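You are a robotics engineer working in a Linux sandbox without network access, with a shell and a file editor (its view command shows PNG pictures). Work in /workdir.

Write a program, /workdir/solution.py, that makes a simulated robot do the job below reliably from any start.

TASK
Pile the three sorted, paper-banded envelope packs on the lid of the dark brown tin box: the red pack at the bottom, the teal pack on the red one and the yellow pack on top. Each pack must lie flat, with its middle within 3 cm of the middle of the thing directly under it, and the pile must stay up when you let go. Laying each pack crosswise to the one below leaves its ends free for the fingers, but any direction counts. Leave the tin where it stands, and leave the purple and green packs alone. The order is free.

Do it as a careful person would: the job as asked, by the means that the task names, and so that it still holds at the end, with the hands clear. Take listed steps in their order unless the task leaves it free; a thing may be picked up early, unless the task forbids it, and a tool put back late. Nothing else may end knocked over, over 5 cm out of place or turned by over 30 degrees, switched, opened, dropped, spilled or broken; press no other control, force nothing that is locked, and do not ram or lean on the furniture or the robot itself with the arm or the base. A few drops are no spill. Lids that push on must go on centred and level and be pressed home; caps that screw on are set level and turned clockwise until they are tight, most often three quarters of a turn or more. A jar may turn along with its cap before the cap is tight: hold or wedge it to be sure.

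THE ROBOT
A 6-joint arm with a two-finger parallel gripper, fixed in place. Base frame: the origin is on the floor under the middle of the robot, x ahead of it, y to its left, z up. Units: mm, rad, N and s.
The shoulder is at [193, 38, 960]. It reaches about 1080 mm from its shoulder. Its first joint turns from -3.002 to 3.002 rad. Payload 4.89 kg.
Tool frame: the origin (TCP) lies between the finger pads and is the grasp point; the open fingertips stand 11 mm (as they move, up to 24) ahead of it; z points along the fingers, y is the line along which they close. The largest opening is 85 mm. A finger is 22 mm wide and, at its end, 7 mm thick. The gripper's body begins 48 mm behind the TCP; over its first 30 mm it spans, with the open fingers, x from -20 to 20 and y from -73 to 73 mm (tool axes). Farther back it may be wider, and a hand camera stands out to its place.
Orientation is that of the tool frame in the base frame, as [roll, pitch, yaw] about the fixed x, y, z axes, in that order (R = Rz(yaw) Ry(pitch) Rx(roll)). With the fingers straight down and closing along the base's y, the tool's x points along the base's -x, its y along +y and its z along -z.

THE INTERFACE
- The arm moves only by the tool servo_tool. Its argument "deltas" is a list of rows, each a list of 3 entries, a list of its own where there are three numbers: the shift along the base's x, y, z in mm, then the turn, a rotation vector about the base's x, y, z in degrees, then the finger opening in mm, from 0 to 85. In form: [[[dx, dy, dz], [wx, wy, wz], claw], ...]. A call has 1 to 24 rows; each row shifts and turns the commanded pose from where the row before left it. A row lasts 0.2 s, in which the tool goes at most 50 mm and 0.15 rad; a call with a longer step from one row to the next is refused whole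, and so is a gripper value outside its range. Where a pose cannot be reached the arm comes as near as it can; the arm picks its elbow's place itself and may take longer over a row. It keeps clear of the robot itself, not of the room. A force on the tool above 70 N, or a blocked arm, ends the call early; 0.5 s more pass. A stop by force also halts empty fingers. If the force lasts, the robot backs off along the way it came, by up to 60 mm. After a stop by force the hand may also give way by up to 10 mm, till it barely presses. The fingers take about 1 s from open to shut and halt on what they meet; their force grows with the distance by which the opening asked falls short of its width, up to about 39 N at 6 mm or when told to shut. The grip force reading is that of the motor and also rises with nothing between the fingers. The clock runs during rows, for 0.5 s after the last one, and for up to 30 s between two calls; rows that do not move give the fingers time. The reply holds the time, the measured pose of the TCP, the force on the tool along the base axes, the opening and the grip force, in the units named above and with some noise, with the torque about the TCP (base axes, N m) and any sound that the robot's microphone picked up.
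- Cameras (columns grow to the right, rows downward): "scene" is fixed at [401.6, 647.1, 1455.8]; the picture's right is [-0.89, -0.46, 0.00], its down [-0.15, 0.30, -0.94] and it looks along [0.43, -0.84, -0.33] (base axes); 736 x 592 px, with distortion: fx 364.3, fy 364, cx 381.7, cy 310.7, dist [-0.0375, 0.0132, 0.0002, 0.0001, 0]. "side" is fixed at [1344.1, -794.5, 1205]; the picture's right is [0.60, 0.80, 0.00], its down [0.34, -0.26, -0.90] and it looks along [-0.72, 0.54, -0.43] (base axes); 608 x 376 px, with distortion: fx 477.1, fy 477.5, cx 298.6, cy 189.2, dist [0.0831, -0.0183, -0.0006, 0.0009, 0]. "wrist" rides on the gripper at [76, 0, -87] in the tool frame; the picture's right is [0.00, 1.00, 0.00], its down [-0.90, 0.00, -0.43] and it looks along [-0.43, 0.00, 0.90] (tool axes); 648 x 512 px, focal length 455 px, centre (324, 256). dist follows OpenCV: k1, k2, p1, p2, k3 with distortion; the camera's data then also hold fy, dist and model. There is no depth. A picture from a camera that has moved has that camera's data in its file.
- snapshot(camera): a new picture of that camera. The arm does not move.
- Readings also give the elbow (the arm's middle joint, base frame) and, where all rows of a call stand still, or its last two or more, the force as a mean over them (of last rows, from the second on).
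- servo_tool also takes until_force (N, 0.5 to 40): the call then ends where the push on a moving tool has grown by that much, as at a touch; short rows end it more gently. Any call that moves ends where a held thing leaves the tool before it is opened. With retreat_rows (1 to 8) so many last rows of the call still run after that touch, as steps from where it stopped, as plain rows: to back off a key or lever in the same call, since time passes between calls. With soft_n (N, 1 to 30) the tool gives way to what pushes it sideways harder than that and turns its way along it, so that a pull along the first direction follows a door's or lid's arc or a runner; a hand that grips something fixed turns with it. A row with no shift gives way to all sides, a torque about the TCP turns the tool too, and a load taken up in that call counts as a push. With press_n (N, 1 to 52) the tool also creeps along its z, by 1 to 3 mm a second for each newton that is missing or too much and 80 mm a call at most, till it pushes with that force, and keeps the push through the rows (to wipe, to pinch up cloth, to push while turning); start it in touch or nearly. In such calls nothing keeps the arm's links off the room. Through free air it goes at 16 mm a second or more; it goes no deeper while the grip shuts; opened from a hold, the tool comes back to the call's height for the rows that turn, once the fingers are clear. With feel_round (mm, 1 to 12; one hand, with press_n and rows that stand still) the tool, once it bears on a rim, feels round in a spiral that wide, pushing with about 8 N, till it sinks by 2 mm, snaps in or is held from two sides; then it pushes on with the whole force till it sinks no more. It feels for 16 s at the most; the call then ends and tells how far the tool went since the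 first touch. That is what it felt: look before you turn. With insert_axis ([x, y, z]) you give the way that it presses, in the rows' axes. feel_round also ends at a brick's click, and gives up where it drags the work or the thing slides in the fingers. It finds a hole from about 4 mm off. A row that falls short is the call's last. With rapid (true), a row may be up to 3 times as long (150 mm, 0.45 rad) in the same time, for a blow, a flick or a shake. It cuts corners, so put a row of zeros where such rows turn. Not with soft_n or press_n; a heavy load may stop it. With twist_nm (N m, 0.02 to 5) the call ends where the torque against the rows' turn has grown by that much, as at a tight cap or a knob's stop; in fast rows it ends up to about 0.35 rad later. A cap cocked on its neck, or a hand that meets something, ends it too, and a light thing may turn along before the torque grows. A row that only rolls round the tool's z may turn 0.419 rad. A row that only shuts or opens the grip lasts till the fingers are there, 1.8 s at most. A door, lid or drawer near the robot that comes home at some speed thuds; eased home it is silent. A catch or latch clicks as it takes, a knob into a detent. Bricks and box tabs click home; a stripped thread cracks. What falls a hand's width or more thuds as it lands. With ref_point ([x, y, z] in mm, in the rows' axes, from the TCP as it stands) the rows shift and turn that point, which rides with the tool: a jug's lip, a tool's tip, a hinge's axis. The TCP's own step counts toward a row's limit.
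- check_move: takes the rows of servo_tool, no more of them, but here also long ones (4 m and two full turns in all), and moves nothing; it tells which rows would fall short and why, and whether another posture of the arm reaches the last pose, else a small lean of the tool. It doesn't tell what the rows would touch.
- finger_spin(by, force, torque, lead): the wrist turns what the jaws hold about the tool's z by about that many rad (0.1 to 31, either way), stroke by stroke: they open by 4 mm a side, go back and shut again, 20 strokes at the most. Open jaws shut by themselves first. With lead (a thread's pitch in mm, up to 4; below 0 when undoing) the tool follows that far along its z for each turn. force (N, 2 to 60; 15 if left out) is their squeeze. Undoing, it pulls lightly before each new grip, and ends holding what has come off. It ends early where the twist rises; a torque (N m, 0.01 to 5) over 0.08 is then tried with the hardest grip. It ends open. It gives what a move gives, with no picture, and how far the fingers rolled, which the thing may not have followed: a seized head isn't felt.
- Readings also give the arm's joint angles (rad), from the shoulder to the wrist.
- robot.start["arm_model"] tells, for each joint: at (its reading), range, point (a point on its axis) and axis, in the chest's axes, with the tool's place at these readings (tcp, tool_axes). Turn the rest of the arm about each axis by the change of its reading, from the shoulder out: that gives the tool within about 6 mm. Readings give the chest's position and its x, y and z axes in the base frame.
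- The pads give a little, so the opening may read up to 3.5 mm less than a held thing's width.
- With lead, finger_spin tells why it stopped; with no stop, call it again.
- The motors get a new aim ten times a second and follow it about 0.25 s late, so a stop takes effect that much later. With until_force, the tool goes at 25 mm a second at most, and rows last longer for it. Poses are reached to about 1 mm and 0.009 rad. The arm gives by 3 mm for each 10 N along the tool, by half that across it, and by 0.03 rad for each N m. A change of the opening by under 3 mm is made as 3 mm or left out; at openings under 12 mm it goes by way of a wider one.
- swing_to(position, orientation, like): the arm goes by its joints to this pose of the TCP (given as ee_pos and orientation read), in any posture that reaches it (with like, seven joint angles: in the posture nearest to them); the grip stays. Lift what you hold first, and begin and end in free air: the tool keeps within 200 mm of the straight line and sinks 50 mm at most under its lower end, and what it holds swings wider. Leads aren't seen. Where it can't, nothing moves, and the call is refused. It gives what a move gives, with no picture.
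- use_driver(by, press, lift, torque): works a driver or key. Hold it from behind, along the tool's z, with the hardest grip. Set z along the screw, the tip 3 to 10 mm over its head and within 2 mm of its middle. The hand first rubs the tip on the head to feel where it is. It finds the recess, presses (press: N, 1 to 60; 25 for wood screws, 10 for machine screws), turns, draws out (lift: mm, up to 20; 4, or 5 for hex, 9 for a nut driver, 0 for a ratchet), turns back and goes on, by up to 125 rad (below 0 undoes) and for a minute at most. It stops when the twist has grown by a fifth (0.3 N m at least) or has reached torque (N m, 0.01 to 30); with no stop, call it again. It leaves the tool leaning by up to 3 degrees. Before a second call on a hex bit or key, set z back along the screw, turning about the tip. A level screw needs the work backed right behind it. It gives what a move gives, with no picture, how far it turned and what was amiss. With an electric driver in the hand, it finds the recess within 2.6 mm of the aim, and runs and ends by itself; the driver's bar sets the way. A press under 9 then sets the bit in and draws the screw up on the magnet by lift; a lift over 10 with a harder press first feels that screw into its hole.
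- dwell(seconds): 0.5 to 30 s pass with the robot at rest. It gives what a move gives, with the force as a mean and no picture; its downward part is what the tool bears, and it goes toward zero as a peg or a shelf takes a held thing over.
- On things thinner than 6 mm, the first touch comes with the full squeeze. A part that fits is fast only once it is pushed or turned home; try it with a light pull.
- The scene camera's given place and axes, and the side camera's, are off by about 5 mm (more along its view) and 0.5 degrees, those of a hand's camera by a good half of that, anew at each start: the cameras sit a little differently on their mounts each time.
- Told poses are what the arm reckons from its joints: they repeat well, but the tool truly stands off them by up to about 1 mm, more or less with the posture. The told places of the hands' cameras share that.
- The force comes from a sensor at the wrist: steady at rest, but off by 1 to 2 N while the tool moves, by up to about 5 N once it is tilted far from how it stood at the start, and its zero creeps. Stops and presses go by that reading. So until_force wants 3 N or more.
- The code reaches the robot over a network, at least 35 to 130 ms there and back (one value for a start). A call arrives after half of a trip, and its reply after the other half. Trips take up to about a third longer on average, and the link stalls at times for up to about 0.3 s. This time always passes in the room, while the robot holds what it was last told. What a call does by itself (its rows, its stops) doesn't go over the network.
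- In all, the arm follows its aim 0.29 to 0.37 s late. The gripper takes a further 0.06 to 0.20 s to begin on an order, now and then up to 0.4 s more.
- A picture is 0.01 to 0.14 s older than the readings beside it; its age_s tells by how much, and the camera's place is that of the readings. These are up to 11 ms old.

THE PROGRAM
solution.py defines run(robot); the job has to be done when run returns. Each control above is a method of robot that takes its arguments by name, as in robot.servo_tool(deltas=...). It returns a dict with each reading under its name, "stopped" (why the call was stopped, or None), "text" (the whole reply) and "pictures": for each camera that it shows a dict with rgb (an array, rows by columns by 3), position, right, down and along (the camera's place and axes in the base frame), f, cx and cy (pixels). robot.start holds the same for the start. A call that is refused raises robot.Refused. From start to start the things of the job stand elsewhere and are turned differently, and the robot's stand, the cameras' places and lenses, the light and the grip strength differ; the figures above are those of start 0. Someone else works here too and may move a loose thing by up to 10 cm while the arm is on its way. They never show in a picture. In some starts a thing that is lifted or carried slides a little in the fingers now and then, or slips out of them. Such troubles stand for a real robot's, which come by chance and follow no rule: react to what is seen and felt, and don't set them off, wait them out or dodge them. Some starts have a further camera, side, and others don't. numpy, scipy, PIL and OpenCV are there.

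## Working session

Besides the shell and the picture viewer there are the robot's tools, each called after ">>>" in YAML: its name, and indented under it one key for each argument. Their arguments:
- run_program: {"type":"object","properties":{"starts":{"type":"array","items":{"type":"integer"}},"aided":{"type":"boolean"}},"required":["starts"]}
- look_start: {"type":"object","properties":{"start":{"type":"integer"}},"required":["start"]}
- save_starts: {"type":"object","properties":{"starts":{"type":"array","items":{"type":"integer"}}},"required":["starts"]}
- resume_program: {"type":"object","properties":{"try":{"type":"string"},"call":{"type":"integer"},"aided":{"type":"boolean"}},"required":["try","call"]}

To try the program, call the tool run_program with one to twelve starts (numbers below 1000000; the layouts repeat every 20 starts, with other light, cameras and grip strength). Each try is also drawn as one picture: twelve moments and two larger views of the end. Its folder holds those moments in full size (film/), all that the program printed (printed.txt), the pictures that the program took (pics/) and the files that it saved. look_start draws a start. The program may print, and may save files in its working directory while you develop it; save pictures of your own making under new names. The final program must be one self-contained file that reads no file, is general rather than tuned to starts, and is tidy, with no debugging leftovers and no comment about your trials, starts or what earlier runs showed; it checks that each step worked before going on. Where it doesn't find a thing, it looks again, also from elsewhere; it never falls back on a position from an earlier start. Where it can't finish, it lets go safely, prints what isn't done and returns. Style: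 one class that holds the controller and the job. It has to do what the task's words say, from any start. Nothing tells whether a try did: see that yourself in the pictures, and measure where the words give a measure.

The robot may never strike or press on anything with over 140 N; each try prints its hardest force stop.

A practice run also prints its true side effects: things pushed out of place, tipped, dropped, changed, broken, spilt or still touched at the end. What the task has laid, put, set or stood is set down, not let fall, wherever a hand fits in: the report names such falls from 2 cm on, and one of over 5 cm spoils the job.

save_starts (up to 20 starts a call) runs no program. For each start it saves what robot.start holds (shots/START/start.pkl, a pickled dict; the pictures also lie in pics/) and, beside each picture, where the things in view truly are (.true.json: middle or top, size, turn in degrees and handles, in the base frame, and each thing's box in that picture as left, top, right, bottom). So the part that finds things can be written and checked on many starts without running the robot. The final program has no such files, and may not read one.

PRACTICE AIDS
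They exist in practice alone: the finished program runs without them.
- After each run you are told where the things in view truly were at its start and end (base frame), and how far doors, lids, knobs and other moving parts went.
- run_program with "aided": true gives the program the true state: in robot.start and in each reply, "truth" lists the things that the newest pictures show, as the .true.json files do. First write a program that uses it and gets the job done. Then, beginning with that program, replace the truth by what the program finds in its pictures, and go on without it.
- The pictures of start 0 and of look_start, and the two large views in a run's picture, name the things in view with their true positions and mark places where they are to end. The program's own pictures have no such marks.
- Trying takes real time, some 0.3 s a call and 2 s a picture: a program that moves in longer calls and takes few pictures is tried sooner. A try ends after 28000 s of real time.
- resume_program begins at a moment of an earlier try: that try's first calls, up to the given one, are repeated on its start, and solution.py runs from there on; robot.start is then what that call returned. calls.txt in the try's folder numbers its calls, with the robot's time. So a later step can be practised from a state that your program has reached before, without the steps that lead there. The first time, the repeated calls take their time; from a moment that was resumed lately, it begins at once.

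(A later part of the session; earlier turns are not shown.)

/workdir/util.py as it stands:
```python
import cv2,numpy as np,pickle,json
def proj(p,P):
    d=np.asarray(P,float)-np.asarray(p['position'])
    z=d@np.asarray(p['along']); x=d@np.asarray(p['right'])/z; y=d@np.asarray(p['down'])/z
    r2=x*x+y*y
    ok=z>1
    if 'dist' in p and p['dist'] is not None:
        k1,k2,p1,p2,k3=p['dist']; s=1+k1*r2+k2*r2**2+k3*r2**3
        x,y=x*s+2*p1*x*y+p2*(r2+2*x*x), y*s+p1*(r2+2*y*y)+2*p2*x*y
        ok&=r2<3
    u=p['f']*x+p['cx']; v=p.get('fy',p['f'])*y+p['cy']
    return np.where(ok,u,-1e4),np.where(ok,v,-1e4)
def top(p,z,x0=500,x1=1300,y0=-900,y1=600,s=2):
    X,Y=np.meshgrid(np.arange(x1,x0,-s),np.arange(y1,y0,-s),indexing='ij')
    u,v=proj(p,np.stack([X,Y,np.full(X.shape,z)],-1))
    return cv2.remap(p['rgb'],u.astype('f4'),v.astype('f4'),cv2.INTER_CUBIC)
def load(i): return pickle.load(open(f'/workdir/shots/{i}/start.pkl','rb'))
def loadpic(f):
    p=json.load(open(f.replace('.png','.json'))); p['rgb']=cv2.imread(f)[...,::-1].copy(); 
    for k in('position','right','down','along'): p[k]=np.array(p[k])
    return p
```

View /workdir/v/a.png

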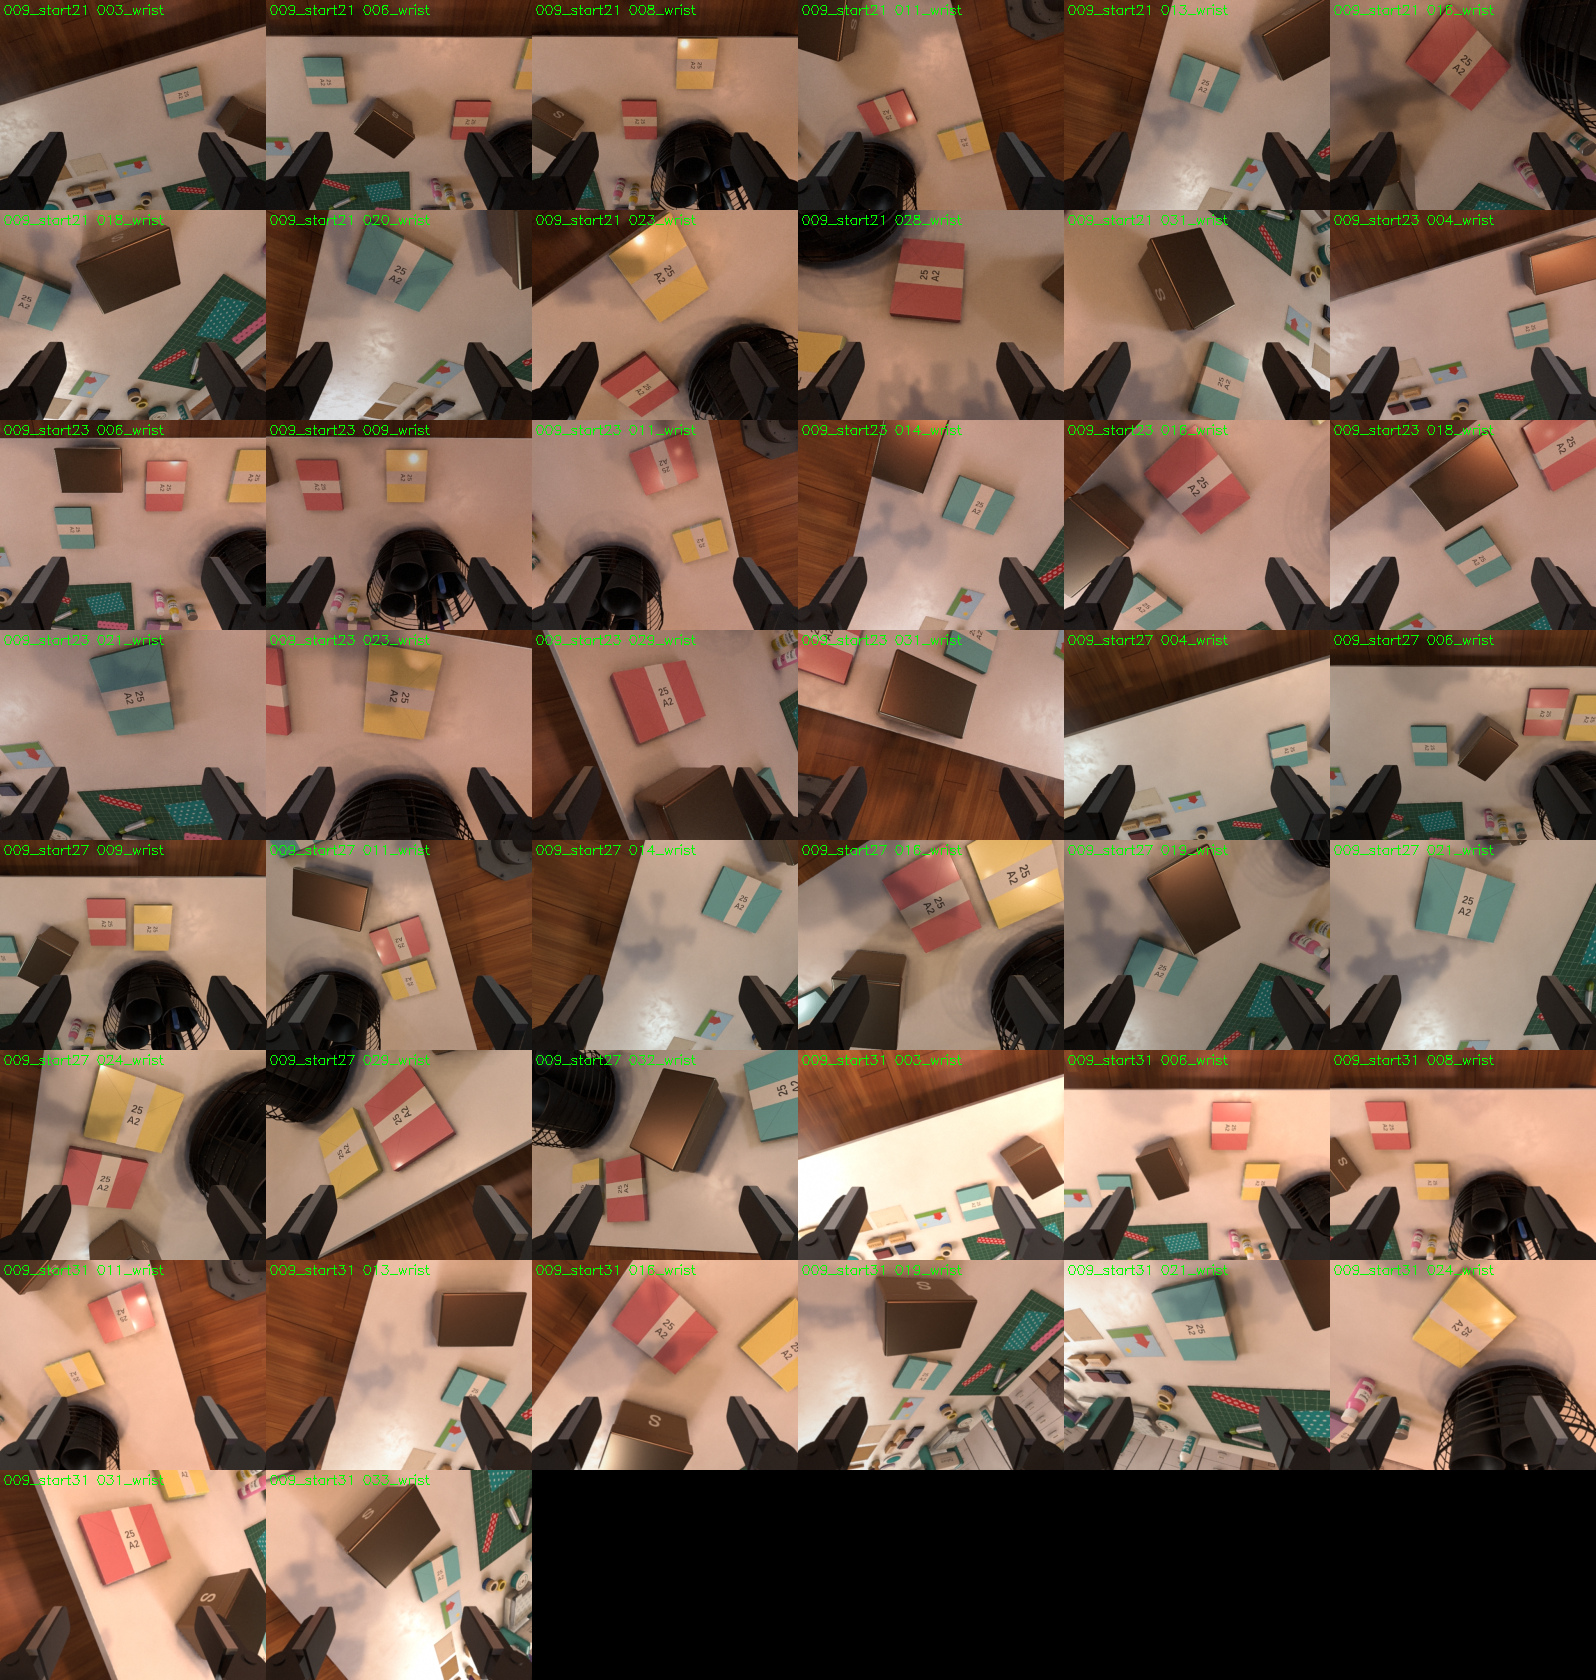

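```bash
cd /workdir; cat >> util.py <<'E'
import glob,ast,re
NAMES=['red','tin','teal','yellow']
def truth(start):
    T=json.load(open(f'/workdir/shots/{start%20}/pics/000_scene.true.json'))['things']
    T=[t for t in T if t['name'][:3] in('env','sea')]
    return {n:np.array(t['centre'][:2]+[735,np.radians(t['yaw'])]) for n,t in zip(NAMES,T)}
def pics(d): return [f for f in sorted(glob.glob(d+'/pics/*wrist.png')) if '/000_' not in f]
E
cat > col.py <<'E'
from util import *
import sys
out={}
for d in sorted(glob.glob('runs/009_*')):
    st=int(d.split('start')[1]); T=truth(st)
    for f in pics(d):
        p=loadpic(f); im=cv2.GaussianBlur(p['rgb'].astype('f4'),(0,0),1)
        def samp(P):
            u,v=proj(p,P); ok=(u>2)&(u<645)&(v>2)&(v<315); return im[v[ok].round().astype(int),u[ok].round().astype(int)]
        X,Y=np.meshgrid(np.arange(610,1000,8.),np.arange(-900,500,8.)); w=samp(np.stack([X,Y,X*0+735],-1).reshape(-1,3))
        w=w[w.sum(1)>np.percentile(w.sum(1),40)]; white=np.median(w,0)
        def add(k,c):
            if len(c)>20:
                l=np.log((c+6)/(white+6)); out.setdefault(k,[]).append(np.c_[l[:,0]-l[:,1],l[:,2]-l[:,1],l.max(1)][np.random.choice(len(c),60)])
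        add('table',w)
        X,Y=np.meshgrid(np.arange(400,510,8.),np.arange(-900,500,8.)); add('floor',samp(np.stack([X,Y,X*0+735],-1).reshape(-1,3)))
        for n,q in T.items():
            X,Y=np.meshgrid(np.r_[-62:-28:3.,28:62:3.],np.arange(-42,43,3.)); c,s=np.cos(q[3]),np.sin(q[3])
            add(n,samp(np.stack([q[0]+c*X-s*Y,q[1]+s*X+c*Y,X*0+(830 if n=='tin' else 751)],-1).reshape(-1,3)))
    print(st,white)
img=np.full((800,800,3),255,'u1'); cols=dict(table=(128,128,128),floor=(0,80,160),red=(0,0,255),teal=(160,160,0),yellow=(0,200,255),tin=(0,0,0))
for k,v in out.items():
    v=np.vstack(v); print(k,'\n',np.percentile(v,[1,10,50,90,99],axis=0).T.round(2))
    for a,b,l in v: cv2.circle(img,(int(400+a*350),int(300-b*350)),1,cols[k],-1)
cv2.imwrite('v/a.png',img)
# band width
p=loadpic(pics('runs/009_start27')[7]); q=truth(27)['teal']; m=top(p,751,q[0]-100,q[0]+100,q[1]-100,q[1]+100,.5)
g=np.log(m[:,110:135,0].mean(1)/m[:,110:135,1].mean(1)); d=np.diff(g); from scipy.signal import find_peaks
print(find_peaks(abs(d),height=.03,distance=10)[0]*.5)
E
python3 col.py
```

```text
21 [170.40033 142.59691 125.39922]
23 [194.96289 160.45367 145.68726]
26 [224.65773 185.61548 171.08759]
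27 [160.2974   133.81868  110.652855]
31 [215.63565 173.72528 154.53717]
34 [204.18239 168.23471 144.76767]
table 
 [[-0.12 -0.04 -0.    0.03  0.21]
 [-0.43 -0.04  0.    0.04  0.12]
 [-0.15 -0.05  0.02  0.12  0.26]]
floor 
 [[-0.05  0.33  0.41  0.47  0.61]
 [-0.61 -0.52 -0.44 -0.27  0.05]
 [-1.24 -0.92 -0.61 -0.44 -0.32]]
tin 
 [[-0.04  0.03  0.2   0.31  0.45]
 [-0.33 -0.29 -0.22 -0.11 -0.05]
 [-1.33 -1.19 -1.01 -0.61  0.03]]
teal 
 [[-0.49 -0.47 -0.43 -0.38 -0.21]
 [ 0.    0.02  0.04  0.08  0.12]
 [-0.45 -0.24 -0.13 -0.03  0.23]]
red 
 [[ 0.08  0.35  0.48  0.53  0.57]
 [-0.06 -0.03  0.04  0.1   0.23]
 [-0.34 -0.18 -0.07  0.07  0.24]]
yellow 
 [[-0.2   0.02  0.05  0.09  0.11]
 [-0.52 -0.5  -0.44 -0.31 -0.02]
 [-0.26 -0.03  0.05  0.16  0.35]]
[ 22.5  77.  114.5 171. ]
```

View /workdir/v/a.png

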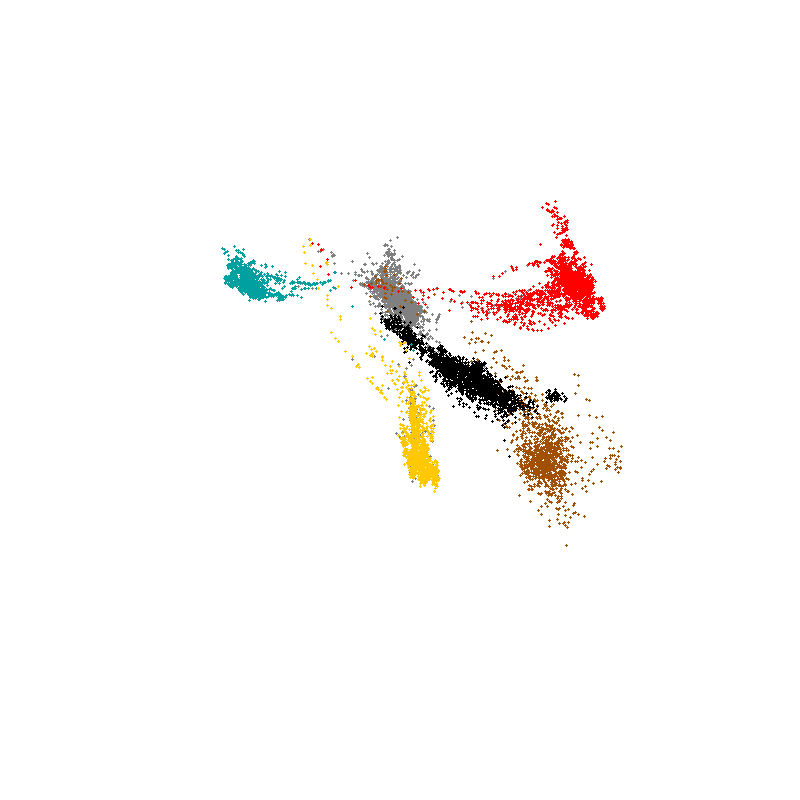

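```bash
cd /workdir; python3 -c "
from util import *
ims=[]
for f in [pics('runs/009_start34')[2],pics('runs/009_start34')[3],'shots/14/pics/000_scene.png','shots/14/pics/000_side.png']:
    p=loadpic(f); m=(255*(p['rgb'][...,::-1]/255.)**.6).astype('u1').copy(); a=np.linspace(0,6.283,60)
    for r,z,c in ((125,755,(0,255,0)),(165,874,(0,0,255)),(150,958,(255,0,0)),(45,1105,(255,255,0))):
        u,v=proj(p,np.c_[954+r*np.cos(a),285+r*np.sin(a),a*0+z])
        for x,y in zip(u,v): cv2.circle(m,(int(x),int(y)),1,c,-1)
    if 'scene' in f: m=m[100:356,50:374]; m=cv2.resize(m,None,fx=2,fy=2)
    ims.append(cv2.resize(m,(648,512)))
cv2.imwrite('v/a.png',np.vstack([np.hstack(ims[:2]),np.hstack(ims[2:])]))"
```

```text
(no output)
```

View /workdir/v/a.png

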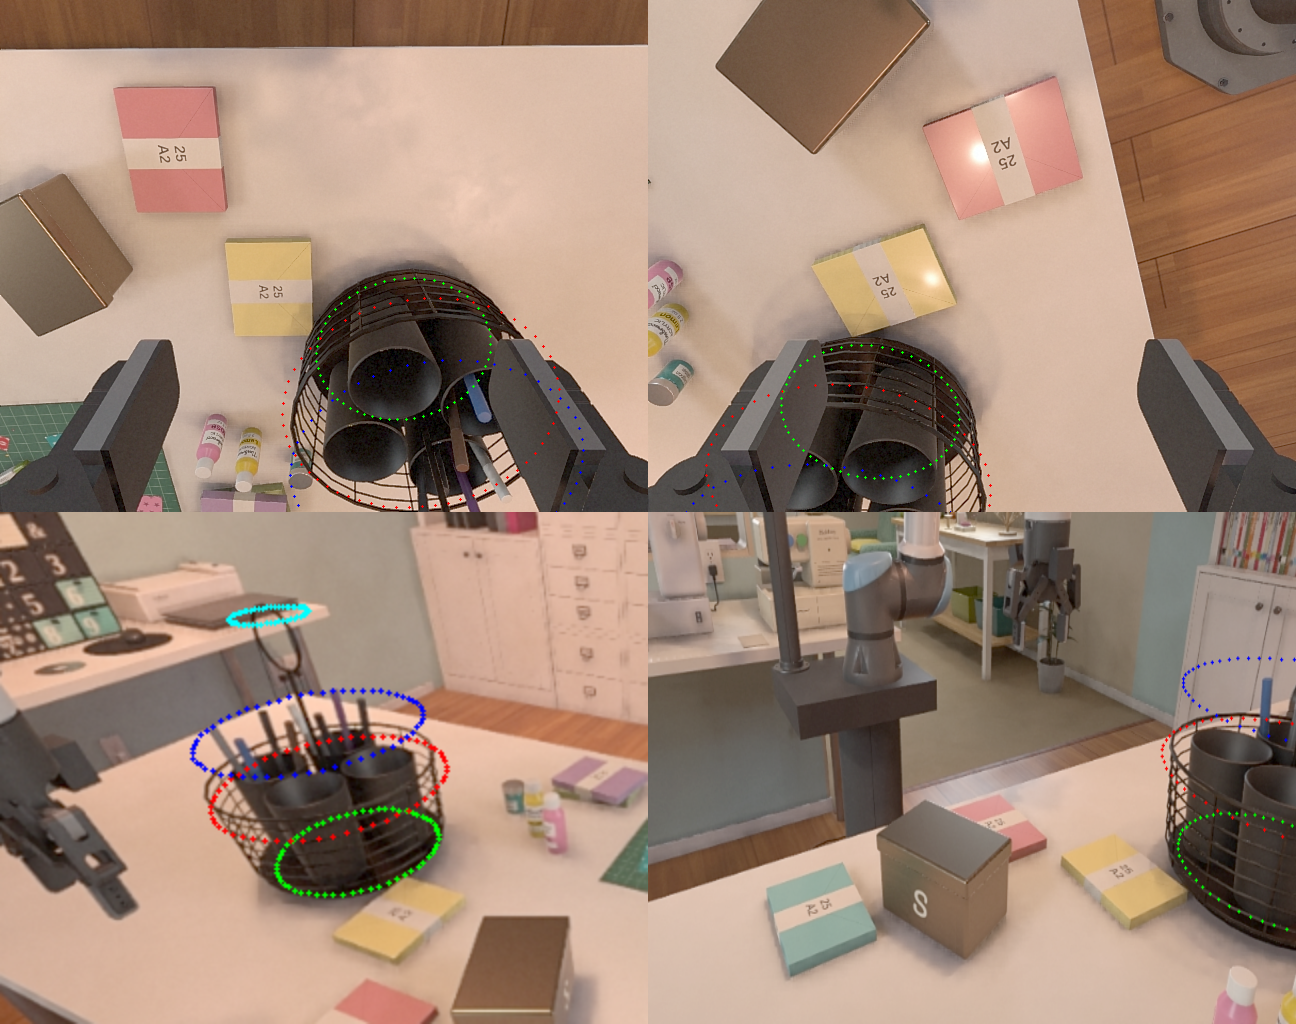

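```bash
cd /workdir && ls && cat src/head.py && cat src/motion.py && cat src/collect.py && cat util.py
```

```text
base.py
col.py
e1.py
e2.py
e3.py
e4.py
kin.py
mk.sh
pics
runs
sheet.py
shots
solution.py
src
start0
util.py
v
"""Pile the red, teal and yellow envelope packs on the tin.

The packs are wider than the jaws open. Each is therefore slid by its top until one end
overhangs the table's edge, pinched there by its faces with a level hand, and laid on the
pile so that the lower finger stays beside whatever carries it.

Units: mm, rad, N. A thing's pose is [x, y, height of its underside, yaw of its long axis].
"""
import itertools

import cv2
import numpy as np
from scipy.optimize import least_squares
from scipy.spatial.transform import Rotation


class PackPiler:
    """The arm's controller, its eyes and the job."""

    ORDER = ("red", "teal", "yellow")
    PACK = np.array([146.0, 111.0, 16.0])
    TIN = np.array([150.0, 100.0, 95.0])
    UP = np.array([0.0, 0.0, 1.0])

    # Arm: upper arm, forearm, sideways offset of the wrist, wrist link, wrist to grasp point.
    UPPER, FORE, OFFSET, LINK, HAND = 425.0, 392.0, 134.0, 100.0, 242.1
    LENS = np.array([76.0, 0.0, -87.0])
    STAND = (np.array([0.0, 0.0, 0.0, 0.0]), np.array([340.0, 300.0, 798.0]))
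    # The two postures of the wrist. UPRIGHT reaches farthest with the fingers pointing down;
    # LEVEL keeps the forearm above a level hand.
    UPRIGHT, LEVEL = 1, -1

    def __init__(self, robot):
        self.robot = robot
        model = robot.start["arm_model"]
        self.shoulder = np.add(robot.start["chest position"], model["point"][0])
        self.limits = np.delete(np.array(model["range"]), 2, axis=0)
        self.opening = 85.0
        self.table = 735.0
        self.edge = None
        self.basket = None
        self.things = {}
        self.held = None
        self.mount = np.zeros(6)
        self.white = None
        self.read(robot.start)
        self.aim = self.pose

    # ------------------------------------------------------------------ geometry

    @staticmethod
    def along(angle):
        """Level unit vector(s) at this angle from the base's x."""
        return np.stack([np.cos(angle), np.sin(angle), np.zeros_like(angle)], -1)

    @staticmethod
    def turned(points, angle):
        """Points turned about the vertical."""
        c, s = np.cos(angle), np.sin(angle)
        x, y, z = np.moveaxis(np.asarray(points, float), -1, 0)
        return np.stack(np.broadcast_arrays(c * x - s * y, s * x + c * y, z), -1)

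    @staticmethod
    def half_turn(angle):
        """The equivalent of an axis' direction that lies between -90 and 90 degrees."""
        return (angle + np.pi / 2) % np.pi - np.pi / 2

    @staticmethod
    def tip(opening):
        """How far the fingertips stand ahead of the grasp point."""
        return np.sqrt(57.2 ** 2 - (opening / 2 - 5.7) ** 2) - 33.0

    def frame(self, heading, tilt, roll):
        """Tool axes for fingers tilted from straight down toward a heading; at roll 0 the camera is uppermost."""
        heading, tilt, roll = (np.asarray(a, float) for a in np.broadcast_arrays(heading, tilt, roll))
        ahead, tilt, roll = self.along(heading), tilt[..., None], roll[..., None]
        z = np.sin(tilt) * ahead - np.cos(tilt) * self.UP
        top = np.cos(tilt) * ahead + np.sin(tilt) * self.UP
        x = np.cos(roll) * top + np.sin(roll) * np.cross(z, top)
        return np.stack([x, np.cross(z, x), z], -1)

    def level(self, heading):
        """Tool axes for a level hand whose jaws close vertically."""
        return self.frame(heading, np.pi / 2, np.pi / 2)

    def size(self, name):
        return self.TIN if name == "tin" else self.PACK

    # ---------------------------------------------------------------- kinematics

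    def forward(self, joints):
        """Grasp point, tool axes and the arm's skeleton for rows of six joint angles."""
        q = np.moveaxis(np.atleast_2d(joints), -1, 0)[..., None]
        out = self.along(q[0, ..., 0])
        side = np.cross(self.UP, out)
        elbow = self.shoulder + self.UPPER * (np.sin(q[1]) * out + np.cos(q[1]) * self.UP)
        wrist = elbow + self.FORE * (np.sin(q[1] + q[2]) * out + np.cos(q[1] + q[2]) * self.UP)
        pitch = q[1] + q[2] - q[3]
        link = np.cos(pitch) * out - np.sin(pitch) * self.UP
        z = np.cos(q[4]) * side - np.sin(q[4]) * (np.sin(pitch) * out + np.cos(pitch) * self.UP)
        x = -np.cos(q[5]) * link - np.sin(q[5]) * np.cross(z, link)
        point = wrist + self.OFFSET * side + self.LINK * link + self.HAND * z
        return point, np.stack([x, np.cross(z, x), z], -1), (elbow, wrist, side, link)

    def inverse(self, point, axes, posture):
        """Joint angles for rows of tool poses; NaN where a limit or a singularity is near."""
        point = np.atleast_2d(point)
        axes = np.broadcast_to(axes, point.shape + (3,))
        z = axes[..., 2]
        centre = point - self.HAND * z - self.shoulder
        with np.errstate(invalid="ignore", divide="ignore"):
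            turn = np.arctan2(centre[..., 1], centre[..., 0]) - np.arcsin(
                self.OFFSET / np.hypot(centre[..., 0], centre[..., 1]))
            out = self.along(turn)
            bend = posture * np.arccos((z * np.cross(self.UP, out)).sum(-1))
            pitch = np.arctan2(-posture * (z * out).sum(-1), -posture * z[..., 2])
            link = np.cos(pitch)[..., None] * out - np.sin(pitch)[..., None] * self.UP
            wrist = centre - self.LINK * link
            far, high = (wrist * out).sum(-1), wrist[..., 2]
            elbow = np.arccos((far ** 2 + high ** 2 - self.UPPER ** 2 - self.FORE ** 2) / (2 * self.UPPER * self.FORE))
            lift = np.arctan2(far, high) - np.arctan2(self.FORE * np.sin(elbow), self.UPPER + self.FORE * np.cos(elbow))
            nod = (lift + elbow - pitch - self.limits[3, 0]) % (2 * np.pi) + self.limits[3, 0]
            roll = np.arctan2(-(axes[..., 0] * np.cross(z, link)).sum(-1), -(axes[..., 0] * link).sum(-1))
            joints = np.stack([turn, lift, elbow, nod, bend, roll], -1)
            good = ((joints > self.limits[:, 0] + 0.08) & (joints < self.limits[:, 1] - 0.08)).all(-1)
            good &= (elbow > 0.35) & (np.abs(bend) > 0.3) & (np.abs(bend) < 2.55)
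        return np.where(good[..., None], joints, np.nan)

    # ----------------------------------------------------------------- clearance

    def hand_spheres(self, opening):
        """Rows of centre (tool frame) and radius that cover the hand, first the pads, then the rest."""
        tip, half = self.tip(opening), opening / 2
        pads = [(x, s * (half + 4), tip - back, 4.0) for s in (-1, 1) for x in (-7.5, 7.5) for back in (3.5, 13, 23, 33)]
        rest = [(0, 0, -80, 38), (0, 0, -115, 45), (0, 0, -150, 45), (0, 0, -190, 47), (0, 0, -242, 52),
                (0, 0, -265, 48), (82, 0, -98, 34), (52, 0, -112, 22)]
        for s in (-1, 1):
            rest += [(x, s * (half + out), tip - back, 10) for x in (-8, 8) for out, back in ((9, 45), (24, 51))]
            rest += [(0, s * (half / 2 + 46), -58, 17), (0, s * 59, -80, 19), (0, s * (half / 2 + 12), -60, 22)]
        return np.array(pads, float), np.array(rest, float)

    def outline(self, size, spacing=18.0):
        """Points round a footprint of this size, in its own frame."""
        corners = np.array([[1, 1, 0], [-1, 1, 0], [-1, -1, 0], [1, -1, 0], [1, 1, 0]]) * size / 2
        return np.vstack([np.linspace(a, b, int(np.linalg.norm(b - a) / spacing) + 1, endpoint=False)
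                          for a, b in zip(corners, corners[1:])])

    def box_distance(self, points, pose, size):
        """Signed distance of points from an upright box."""
        over = np.abs(self.turned(points - pose[:3], -pose[3]) - [0, 0, size[2] / 2]) - size / 2
        return np.linalg.norm(np.maximum(over, 0), axis=-1) + np.minimum(over.max(-1), 0)

    def inland(self, points):
        """How far points lie behind the table's front edge."""
        offset, heading = self.edge
        return np.asarray(points)[..., :2] @ self.along(heading)[:2] - offset

    def distance(self, points, things, table=True):
        """Distance of points from the nearest of these things, the basket and the table."""
        gaps = [self.box_distance(points, pose, self.size(name)) for name, pose in things.items()]
        height = points[..., 2] - self.table
        if self.basket is not None:
            radial = np.linalg.norm(points[..., :2] - self.basket, axis=-1)
            gaps += [np.maximum(radial - radius, height - top) for radius, top in self.BASKET]
        if table:
            gaps.append(height if self.edge is None else np.maximum(height, -self.inland(points)))
        return np.min(gaps, axis=0)

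    def clearance(self, joints, opening, things=None, pads=True):
        """For rows of joint angles: the least gap between the arm, with its load, and anything known."""
        things = self.things if things is None else things
        point, axes, (elbow, wrist, side, link) = self.forward(joints)
        pad, hand = self.hand_spheres(opening)
        hand = np.vstack([hand] + [pad] * pads + ([] if self.held is None else [self.held]))
        centres = point[:, None] + np.einsum("nij,kj->nki", axes, hand[:, :3])
        forearm = np.stack([wrist + share * (elbow - wrist) for share in np.linspace(0, 0.8, 6)], 1)
        housings = np.stack([wrist + out * side + on * link
                             for out, on in ((-20, 0), (70, 0), (134, -20), (134, 0), (134, 50))], 1)
        own = np.linalg.norm(centres[:, :, None] - forearm[:, None], axis=-1).min(-1) - hand[:, 3] - 45
        centres = np.concatenate([centres, forearm, housings], 1)
        radii = np.concatenate([hand[:, 3], np.full(11, 50.0)])
        gaps = np.minimum(self.distance(centres, things), self.box_distance(centres, *self.STAND)) - radii
        return np.nan_to_num(np.minimum(gaps.min(-1), own.min(-1)), nan=-1e3)

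    # -------------------------------------------------------------------- motion

    def read(self, reply):
        self.reply = reply
        self.pose = (np.array(reply["ee_pos"], float), Rotation.from_euler("xyz", reply["orientation"]).as_matrix())
        self.joints = np.delete(np.array(reply["joint angles"], float), 2)
        self.force = np.array(reply["ft_force"], float)

    def rows(self, points, axes, opening):
        """Servo rows that lead from the present aim through these poses."""
        turns = Rotation.from_matrix(np.concatenate([[self.aim[1]], axes]))
        turns = (turns[1:] * turns[:-1].inv()).as_rotvec(degrees=True)
        shifts = np.diff(np.vstack([self.aim[0], points]), axis=0)
        return [[shift.tolist(), turn.tolist(), float(opening)] for shift, turn in zip(shifts, turns)]

    def follow(self, points, axes, **guard):
        """Servo through these poses; False if a call was stopped early."""
        for first in range(0, len(points), 24):
            part = slice(first, first + 24)
            self.read(self.robot.servo_tool(deltas=self.rows(points[part], axes[part], self.opening), **guard))
            if self.reply["stopped"]:
                self.aim = self.pose
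                return False
            self.aim = (points[part][-1], axes[part][-1])
        return True

    def between(self, start, end, step, least=1):
        """Poses along the straight way from one tool pose to another, the first left out."""
        turn = Rotation.from_matrix(end[1] @ start[1].T).as_rotvec()
        count = int(max(least, np.ceil(np.linalg.norm(end[0] - start[0]) / step), np.ceil(np.linalg.norm(turn) * 300 / step)))
        shares = np.arange(1, count + 1)[:, None] / count
        return start[0] + shares * (end[0] - start[0]), Rotation.from_rotvec(shares * turn).as_matrix() @ start[1]

    def line(self, point, axes=None, step=30.0, **guard):
        """Go straight to a pose; False if stopped on the way."""
        end = (np.asarray(point, float), self.aim[1] if axes is None else axes)
        return self.follow(*self.between(self.aim, end, step), **guard)

    def rest(self, rows=3):
        """Stand still, so that the fingers get where they are going and the force reads steadily."""
        return self.follow(np.tile(self.aim[0], (rows, 1)), np.tile(self.aim[1], (rows, 1, 1)))

    def grip(self, opening):
        self.opening = opening
        self.rest(1)

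    def settle(self, point, axes):
        """In free air: go straight to a pose and take out what error is left."""
        for _ in range(3):
            self.aim = self.pose
            if not self.line(point, axes):
                return False
            miss = Rotation.from_matrix(axes @ self.pose[1].T).magnitude()
            if np.linalg.norm(self.pose[0] - point) < 1.0 and miss < 0.008:
                break
        self.aim = (np.asarray(point, float), axes)
        return np.linalg.norm(self.pose[0] - point) < 3.0

    def joint_way(self, start, end):
        """Joint angles along the even way between two postures, in steps that fit a servo row."""
        point, axes, _ = self.forward(np.linspace(start, end, 21))
        turns = Rotation.from_matrix(axes)
        longest = max(np.linalg.norm(np.diff(point, axis=0), axis=1).max() / 42, (turns[1:] * turns[:-1].inv()).magnitude().max() / 0.13)
        return np.linspace(start, end, int(np.ceil(20 * longest)) + 2)[1:]

    def route(self, start, goal):
        """A clear way between two postures of the same kind, if need be by raised waypoints, or None."""
        ends = np.array([start, goal])
        need = min(25.0, self.clearance(ends, self.opening).min() - 2)
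        point, axes, _ = self.forward(ends)
        posture = np.sign(goal[4])
        stops = [[[]] + [[q] for rise in (60, 130, 220) for q in self.inverse(p + rise * self.UP, a, posture) if np.isfinite(q[0])]
                 for p, a in zip(point, axes)]
        ways = [[start] + first + middle + last + [goal] for first in stops[0] for last in stops[1]
                for middle in ([], [self.turnover(posture)])]
        for way in sorted(ways, key=lambda w: np.abs(np.diff(w, axis=0)).max(1).sum()):
            joints = np.vstack([self.joint_way(a, b) for a, b in zip(way, way[1:])])
            if self.clearance(joints, self.opening).min() >= need:
                return joints
        return None

    def turnover(self, posture):
        """The posture, high and near the robot, in which the wrist is turned over."""
        return np.array([-0.8, 0.1, 1.7, 1.0, 0.7 * posture, 1.0])

    def travel(self, goal):
        """Go through free air to these joint angles; False if there is no way or the arm fell short."""
        posture = np.sign(goal[4])
        if np.sign(self.joints[4]) != posture:
            if not self.travel(self.turnover(-posture)):
                return False
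            point, axes, _ = self.forward(self.turnover(posture))
            self.read(self.robot.swing_to(position=point[0].tolist(), like=np.insert(self.turnover(posture), 2, 0.0).tolist(),
                                          orientation=Rotation.from_matrix(axes[0]).as_euler("xyz").tolist()))
        self.aim = self.pose
        way = self.route(self.joints, goal)
        if way is None or not self.follow(*self.forward(way)[:2]):
            return False
        return np.abs(self.joints - goal).max() < 0.08

    BASKET=((175,225),(55,420))
    def viewpoints(self, target, posture, reach=320.):
        radial = np.arctan2(target[1] - self.shoulder[1], target[0] - self.shoulder[0])
        grid = np.radians(list(itertools.product((-35, 0, 35), (0, 15, 30, 45), range(-180, 180, 45))))
        axes = self.frame(radial + grid[:, 0], grid[:, 1], grid[:, 2])
        sight = axes @ np.array([-0.24, 0, 0.97])
        point = target - reach * sight - axes @ self.LENS
        joints = self.inverse(point, axes, posture)
        ok=(self.clearance(joints,85)>30)&(sight[:,2]<-.72)
        return joints[ok]
def run(robot):
    b=PackPiler(robot); rng=np.random.default_rng(int(abs(robot.start['ee_pos'][0])*10))
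    b.line([b.pose[0][0],b.pose[0][1],1150])
    for x,y,z,h,r in ((540,-480,1200,-.3,180),(620,-150,1200,0,180),(620,170,1200,0,180),(680,-50,1150,0,110),(680,-300,1100,0,-110)):
        q=b.inverse(np.array([x,y,z],float),b.frame(h,0,np.radians(r)),1)[0]
        print(b.travel(q),q.round(2)); o=robot.snapshot(camera='wrist')
    tr=[t for t in o['truth'] if t['name'][:3] in ('env','sea')]
    print('TRUTH',o['truth'])
    for i,t in enumerate(tr): b.things['tin' if t['name'][0]=='s' else str(i)]=np.array(t['centre'][:2]+[735,np.radians(t['yaw'])])
    b.basket=np.array([985.,265.]); b.edge=(540,0.)
    for post in (1,-1):
        for n,p in b.things.items():
            if post==-1 and n not in('tin','0'): continue
            J=b.viewpoints(p[:3]+[0,0,b.size(n)[2]],post)
            if len(J)==0: print('none',n); continue
            q=J[np.argmin(np.abs(J-b.joints).max(1)+rng.uniform(0,1.5,len(J)))]
            print(n,post,len(J),b.travel(q),q.round(2),b.joints.round(2),b.reply['stopped']); o=robot.snapshot(camera='wrist')
    print('END',o['truth'])
import cv2,numpy as np,pickle,json
def proj(p,P):
    d=np.asarray(P,float)-np.asarray(p['position'])
    z=d@np.asarray(p['along']); x=d@np.asarray(p['right'])/z; y=d@np.asarray(p['down'])/z
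    r2=x*x+y*y
    ok=z>1
    if 'dist' in p and p['dist'] is not None:
        k1,k2,p1,p2,k3=p['dist']; s=1+k1*r2+k2*r2**2+k3*r2**3
        x,y=x*s+2*p1*x*y+p2*(r2+2*x*x), y*s+p1*(r2+2*y*y)+2*p2*x*y
        ok&=r2<3
    u=p['f']*x+p['cx']; v=p.get('fy',p['f'])*y+p['cy']
    return np.where(ok,u,-1e4),np.where(ok,v,-1e4)
def top(p,z,x0=500,x1=1300,y0=-900,y1=600,s=2):
    X,Y=np.meshgrid(np.arange(x1,x0,-s),np.arange(y1,y0,-s),indexing='ij')
    u,v=proj(p,np.stack([X,Y,np.full(X.shape,z)],-1))
    return cv2.remap(p['rgb'],u.astype('f4'),v.astype('f4'),cv2.INTER_CUBIC)
def load(i): return pickle.load(open(f'/workdir/shots/{i}/start.pkl','rb'))
def loadpic(f):
    p=json.load(open(f.replace('.png','.json'))); p['rgb']=cv2.imread(f)[...,::-1].copy(); 
    for k in('position','right','down','along'): p[k]=np.array(p[k])
    return p
import glob,ast,re
NAMES=['red','tin','teal','yellow']
def truth(start):
    T=json.load(open(f'/workdir/shots/{start%20}/pics/000_scene.true.json'))['things']
    T=[t for t in T if t['name'][:3] in('env','sea')]
    return {n:np.array(t['centre'][:2]+[735,np.radians(t['yaw'])]) for n,t in zip(NAMES,T)}
def pics(d): return [f for f in sorted(glob.glob(d+'/pics/*wrist.png')) if '/000_' not in f]
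```

```bash
cd /workdir && cat sheet.py && ls runs && ls runs/009_start23/pics && cat runs/009_start23/pics/$(ls runs/009_start23/pics | grep wrist.json | sed -n 3p) && python3 sheet.py 4 'runs/009_start23/pics/*wrist.png'
```

```text
import cv2,glob,numpy as np,sys
fs=[]
for a in sys.argv[2:]: fs+=sorted(glob.glob(a))
fs=[f for f in fs if '/000_' not in f]
c=int(sys.argv[1]); w=min(648,1600//c); h=w*512//648
ims=[]
for f in fs:
    m=cv2.resize(cv2.imread(f),(w,h),interpolation=cv2.INTER_AREA); cv2.putText(m,f.split('/')[1][:16]+' '+f.split('/')[-1][:9],(3,14),0,.45,(0,255,0),1); ims.append(m)
while len(ims)%c: ims.append(ims[0]*0)
cv2.imwrite('v/a.png',np.vstack([np.hstack(ims[k:k+c]) for k in range(0,len(ims),c)]))
002_start0
003_start0
004_start0
005_start0
006_start0
007_start0
008_start0
009_start21
009_start23
009_start26
009_start27
009_start31
009_start34
000_scene.json
000_scene.png
000_side.json
000_side.png
000_wrist.json
000_wrist.png
004_wrist.json
004_wrist.png
006_wrist.json
006_wrist.png
009_wrist.json
009_wrist.png
011_wrist.json
011_wrist.png
014_wrist.json
014_wrist.png
016_wrist.json
016_wrist.png
018_wrist.json
018_wrist.png
021_wrist.json
021_wrist.png
023_wrist.json
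023_wrist.png
029_wrist.json
029_wrist.png
031_wrist.json
031_wrist.png
{"position": [544.3, -149.3, 1285.8], "right": [0.0049, 1.0, 0.0008], "down": [0.9029, -0.0048, 0.4298], "along": [0.4298, -0.0014, -0.9029], "f": 454.8, "cx": 324.0, "cy": 256.0, "age_s": 0.018}
```

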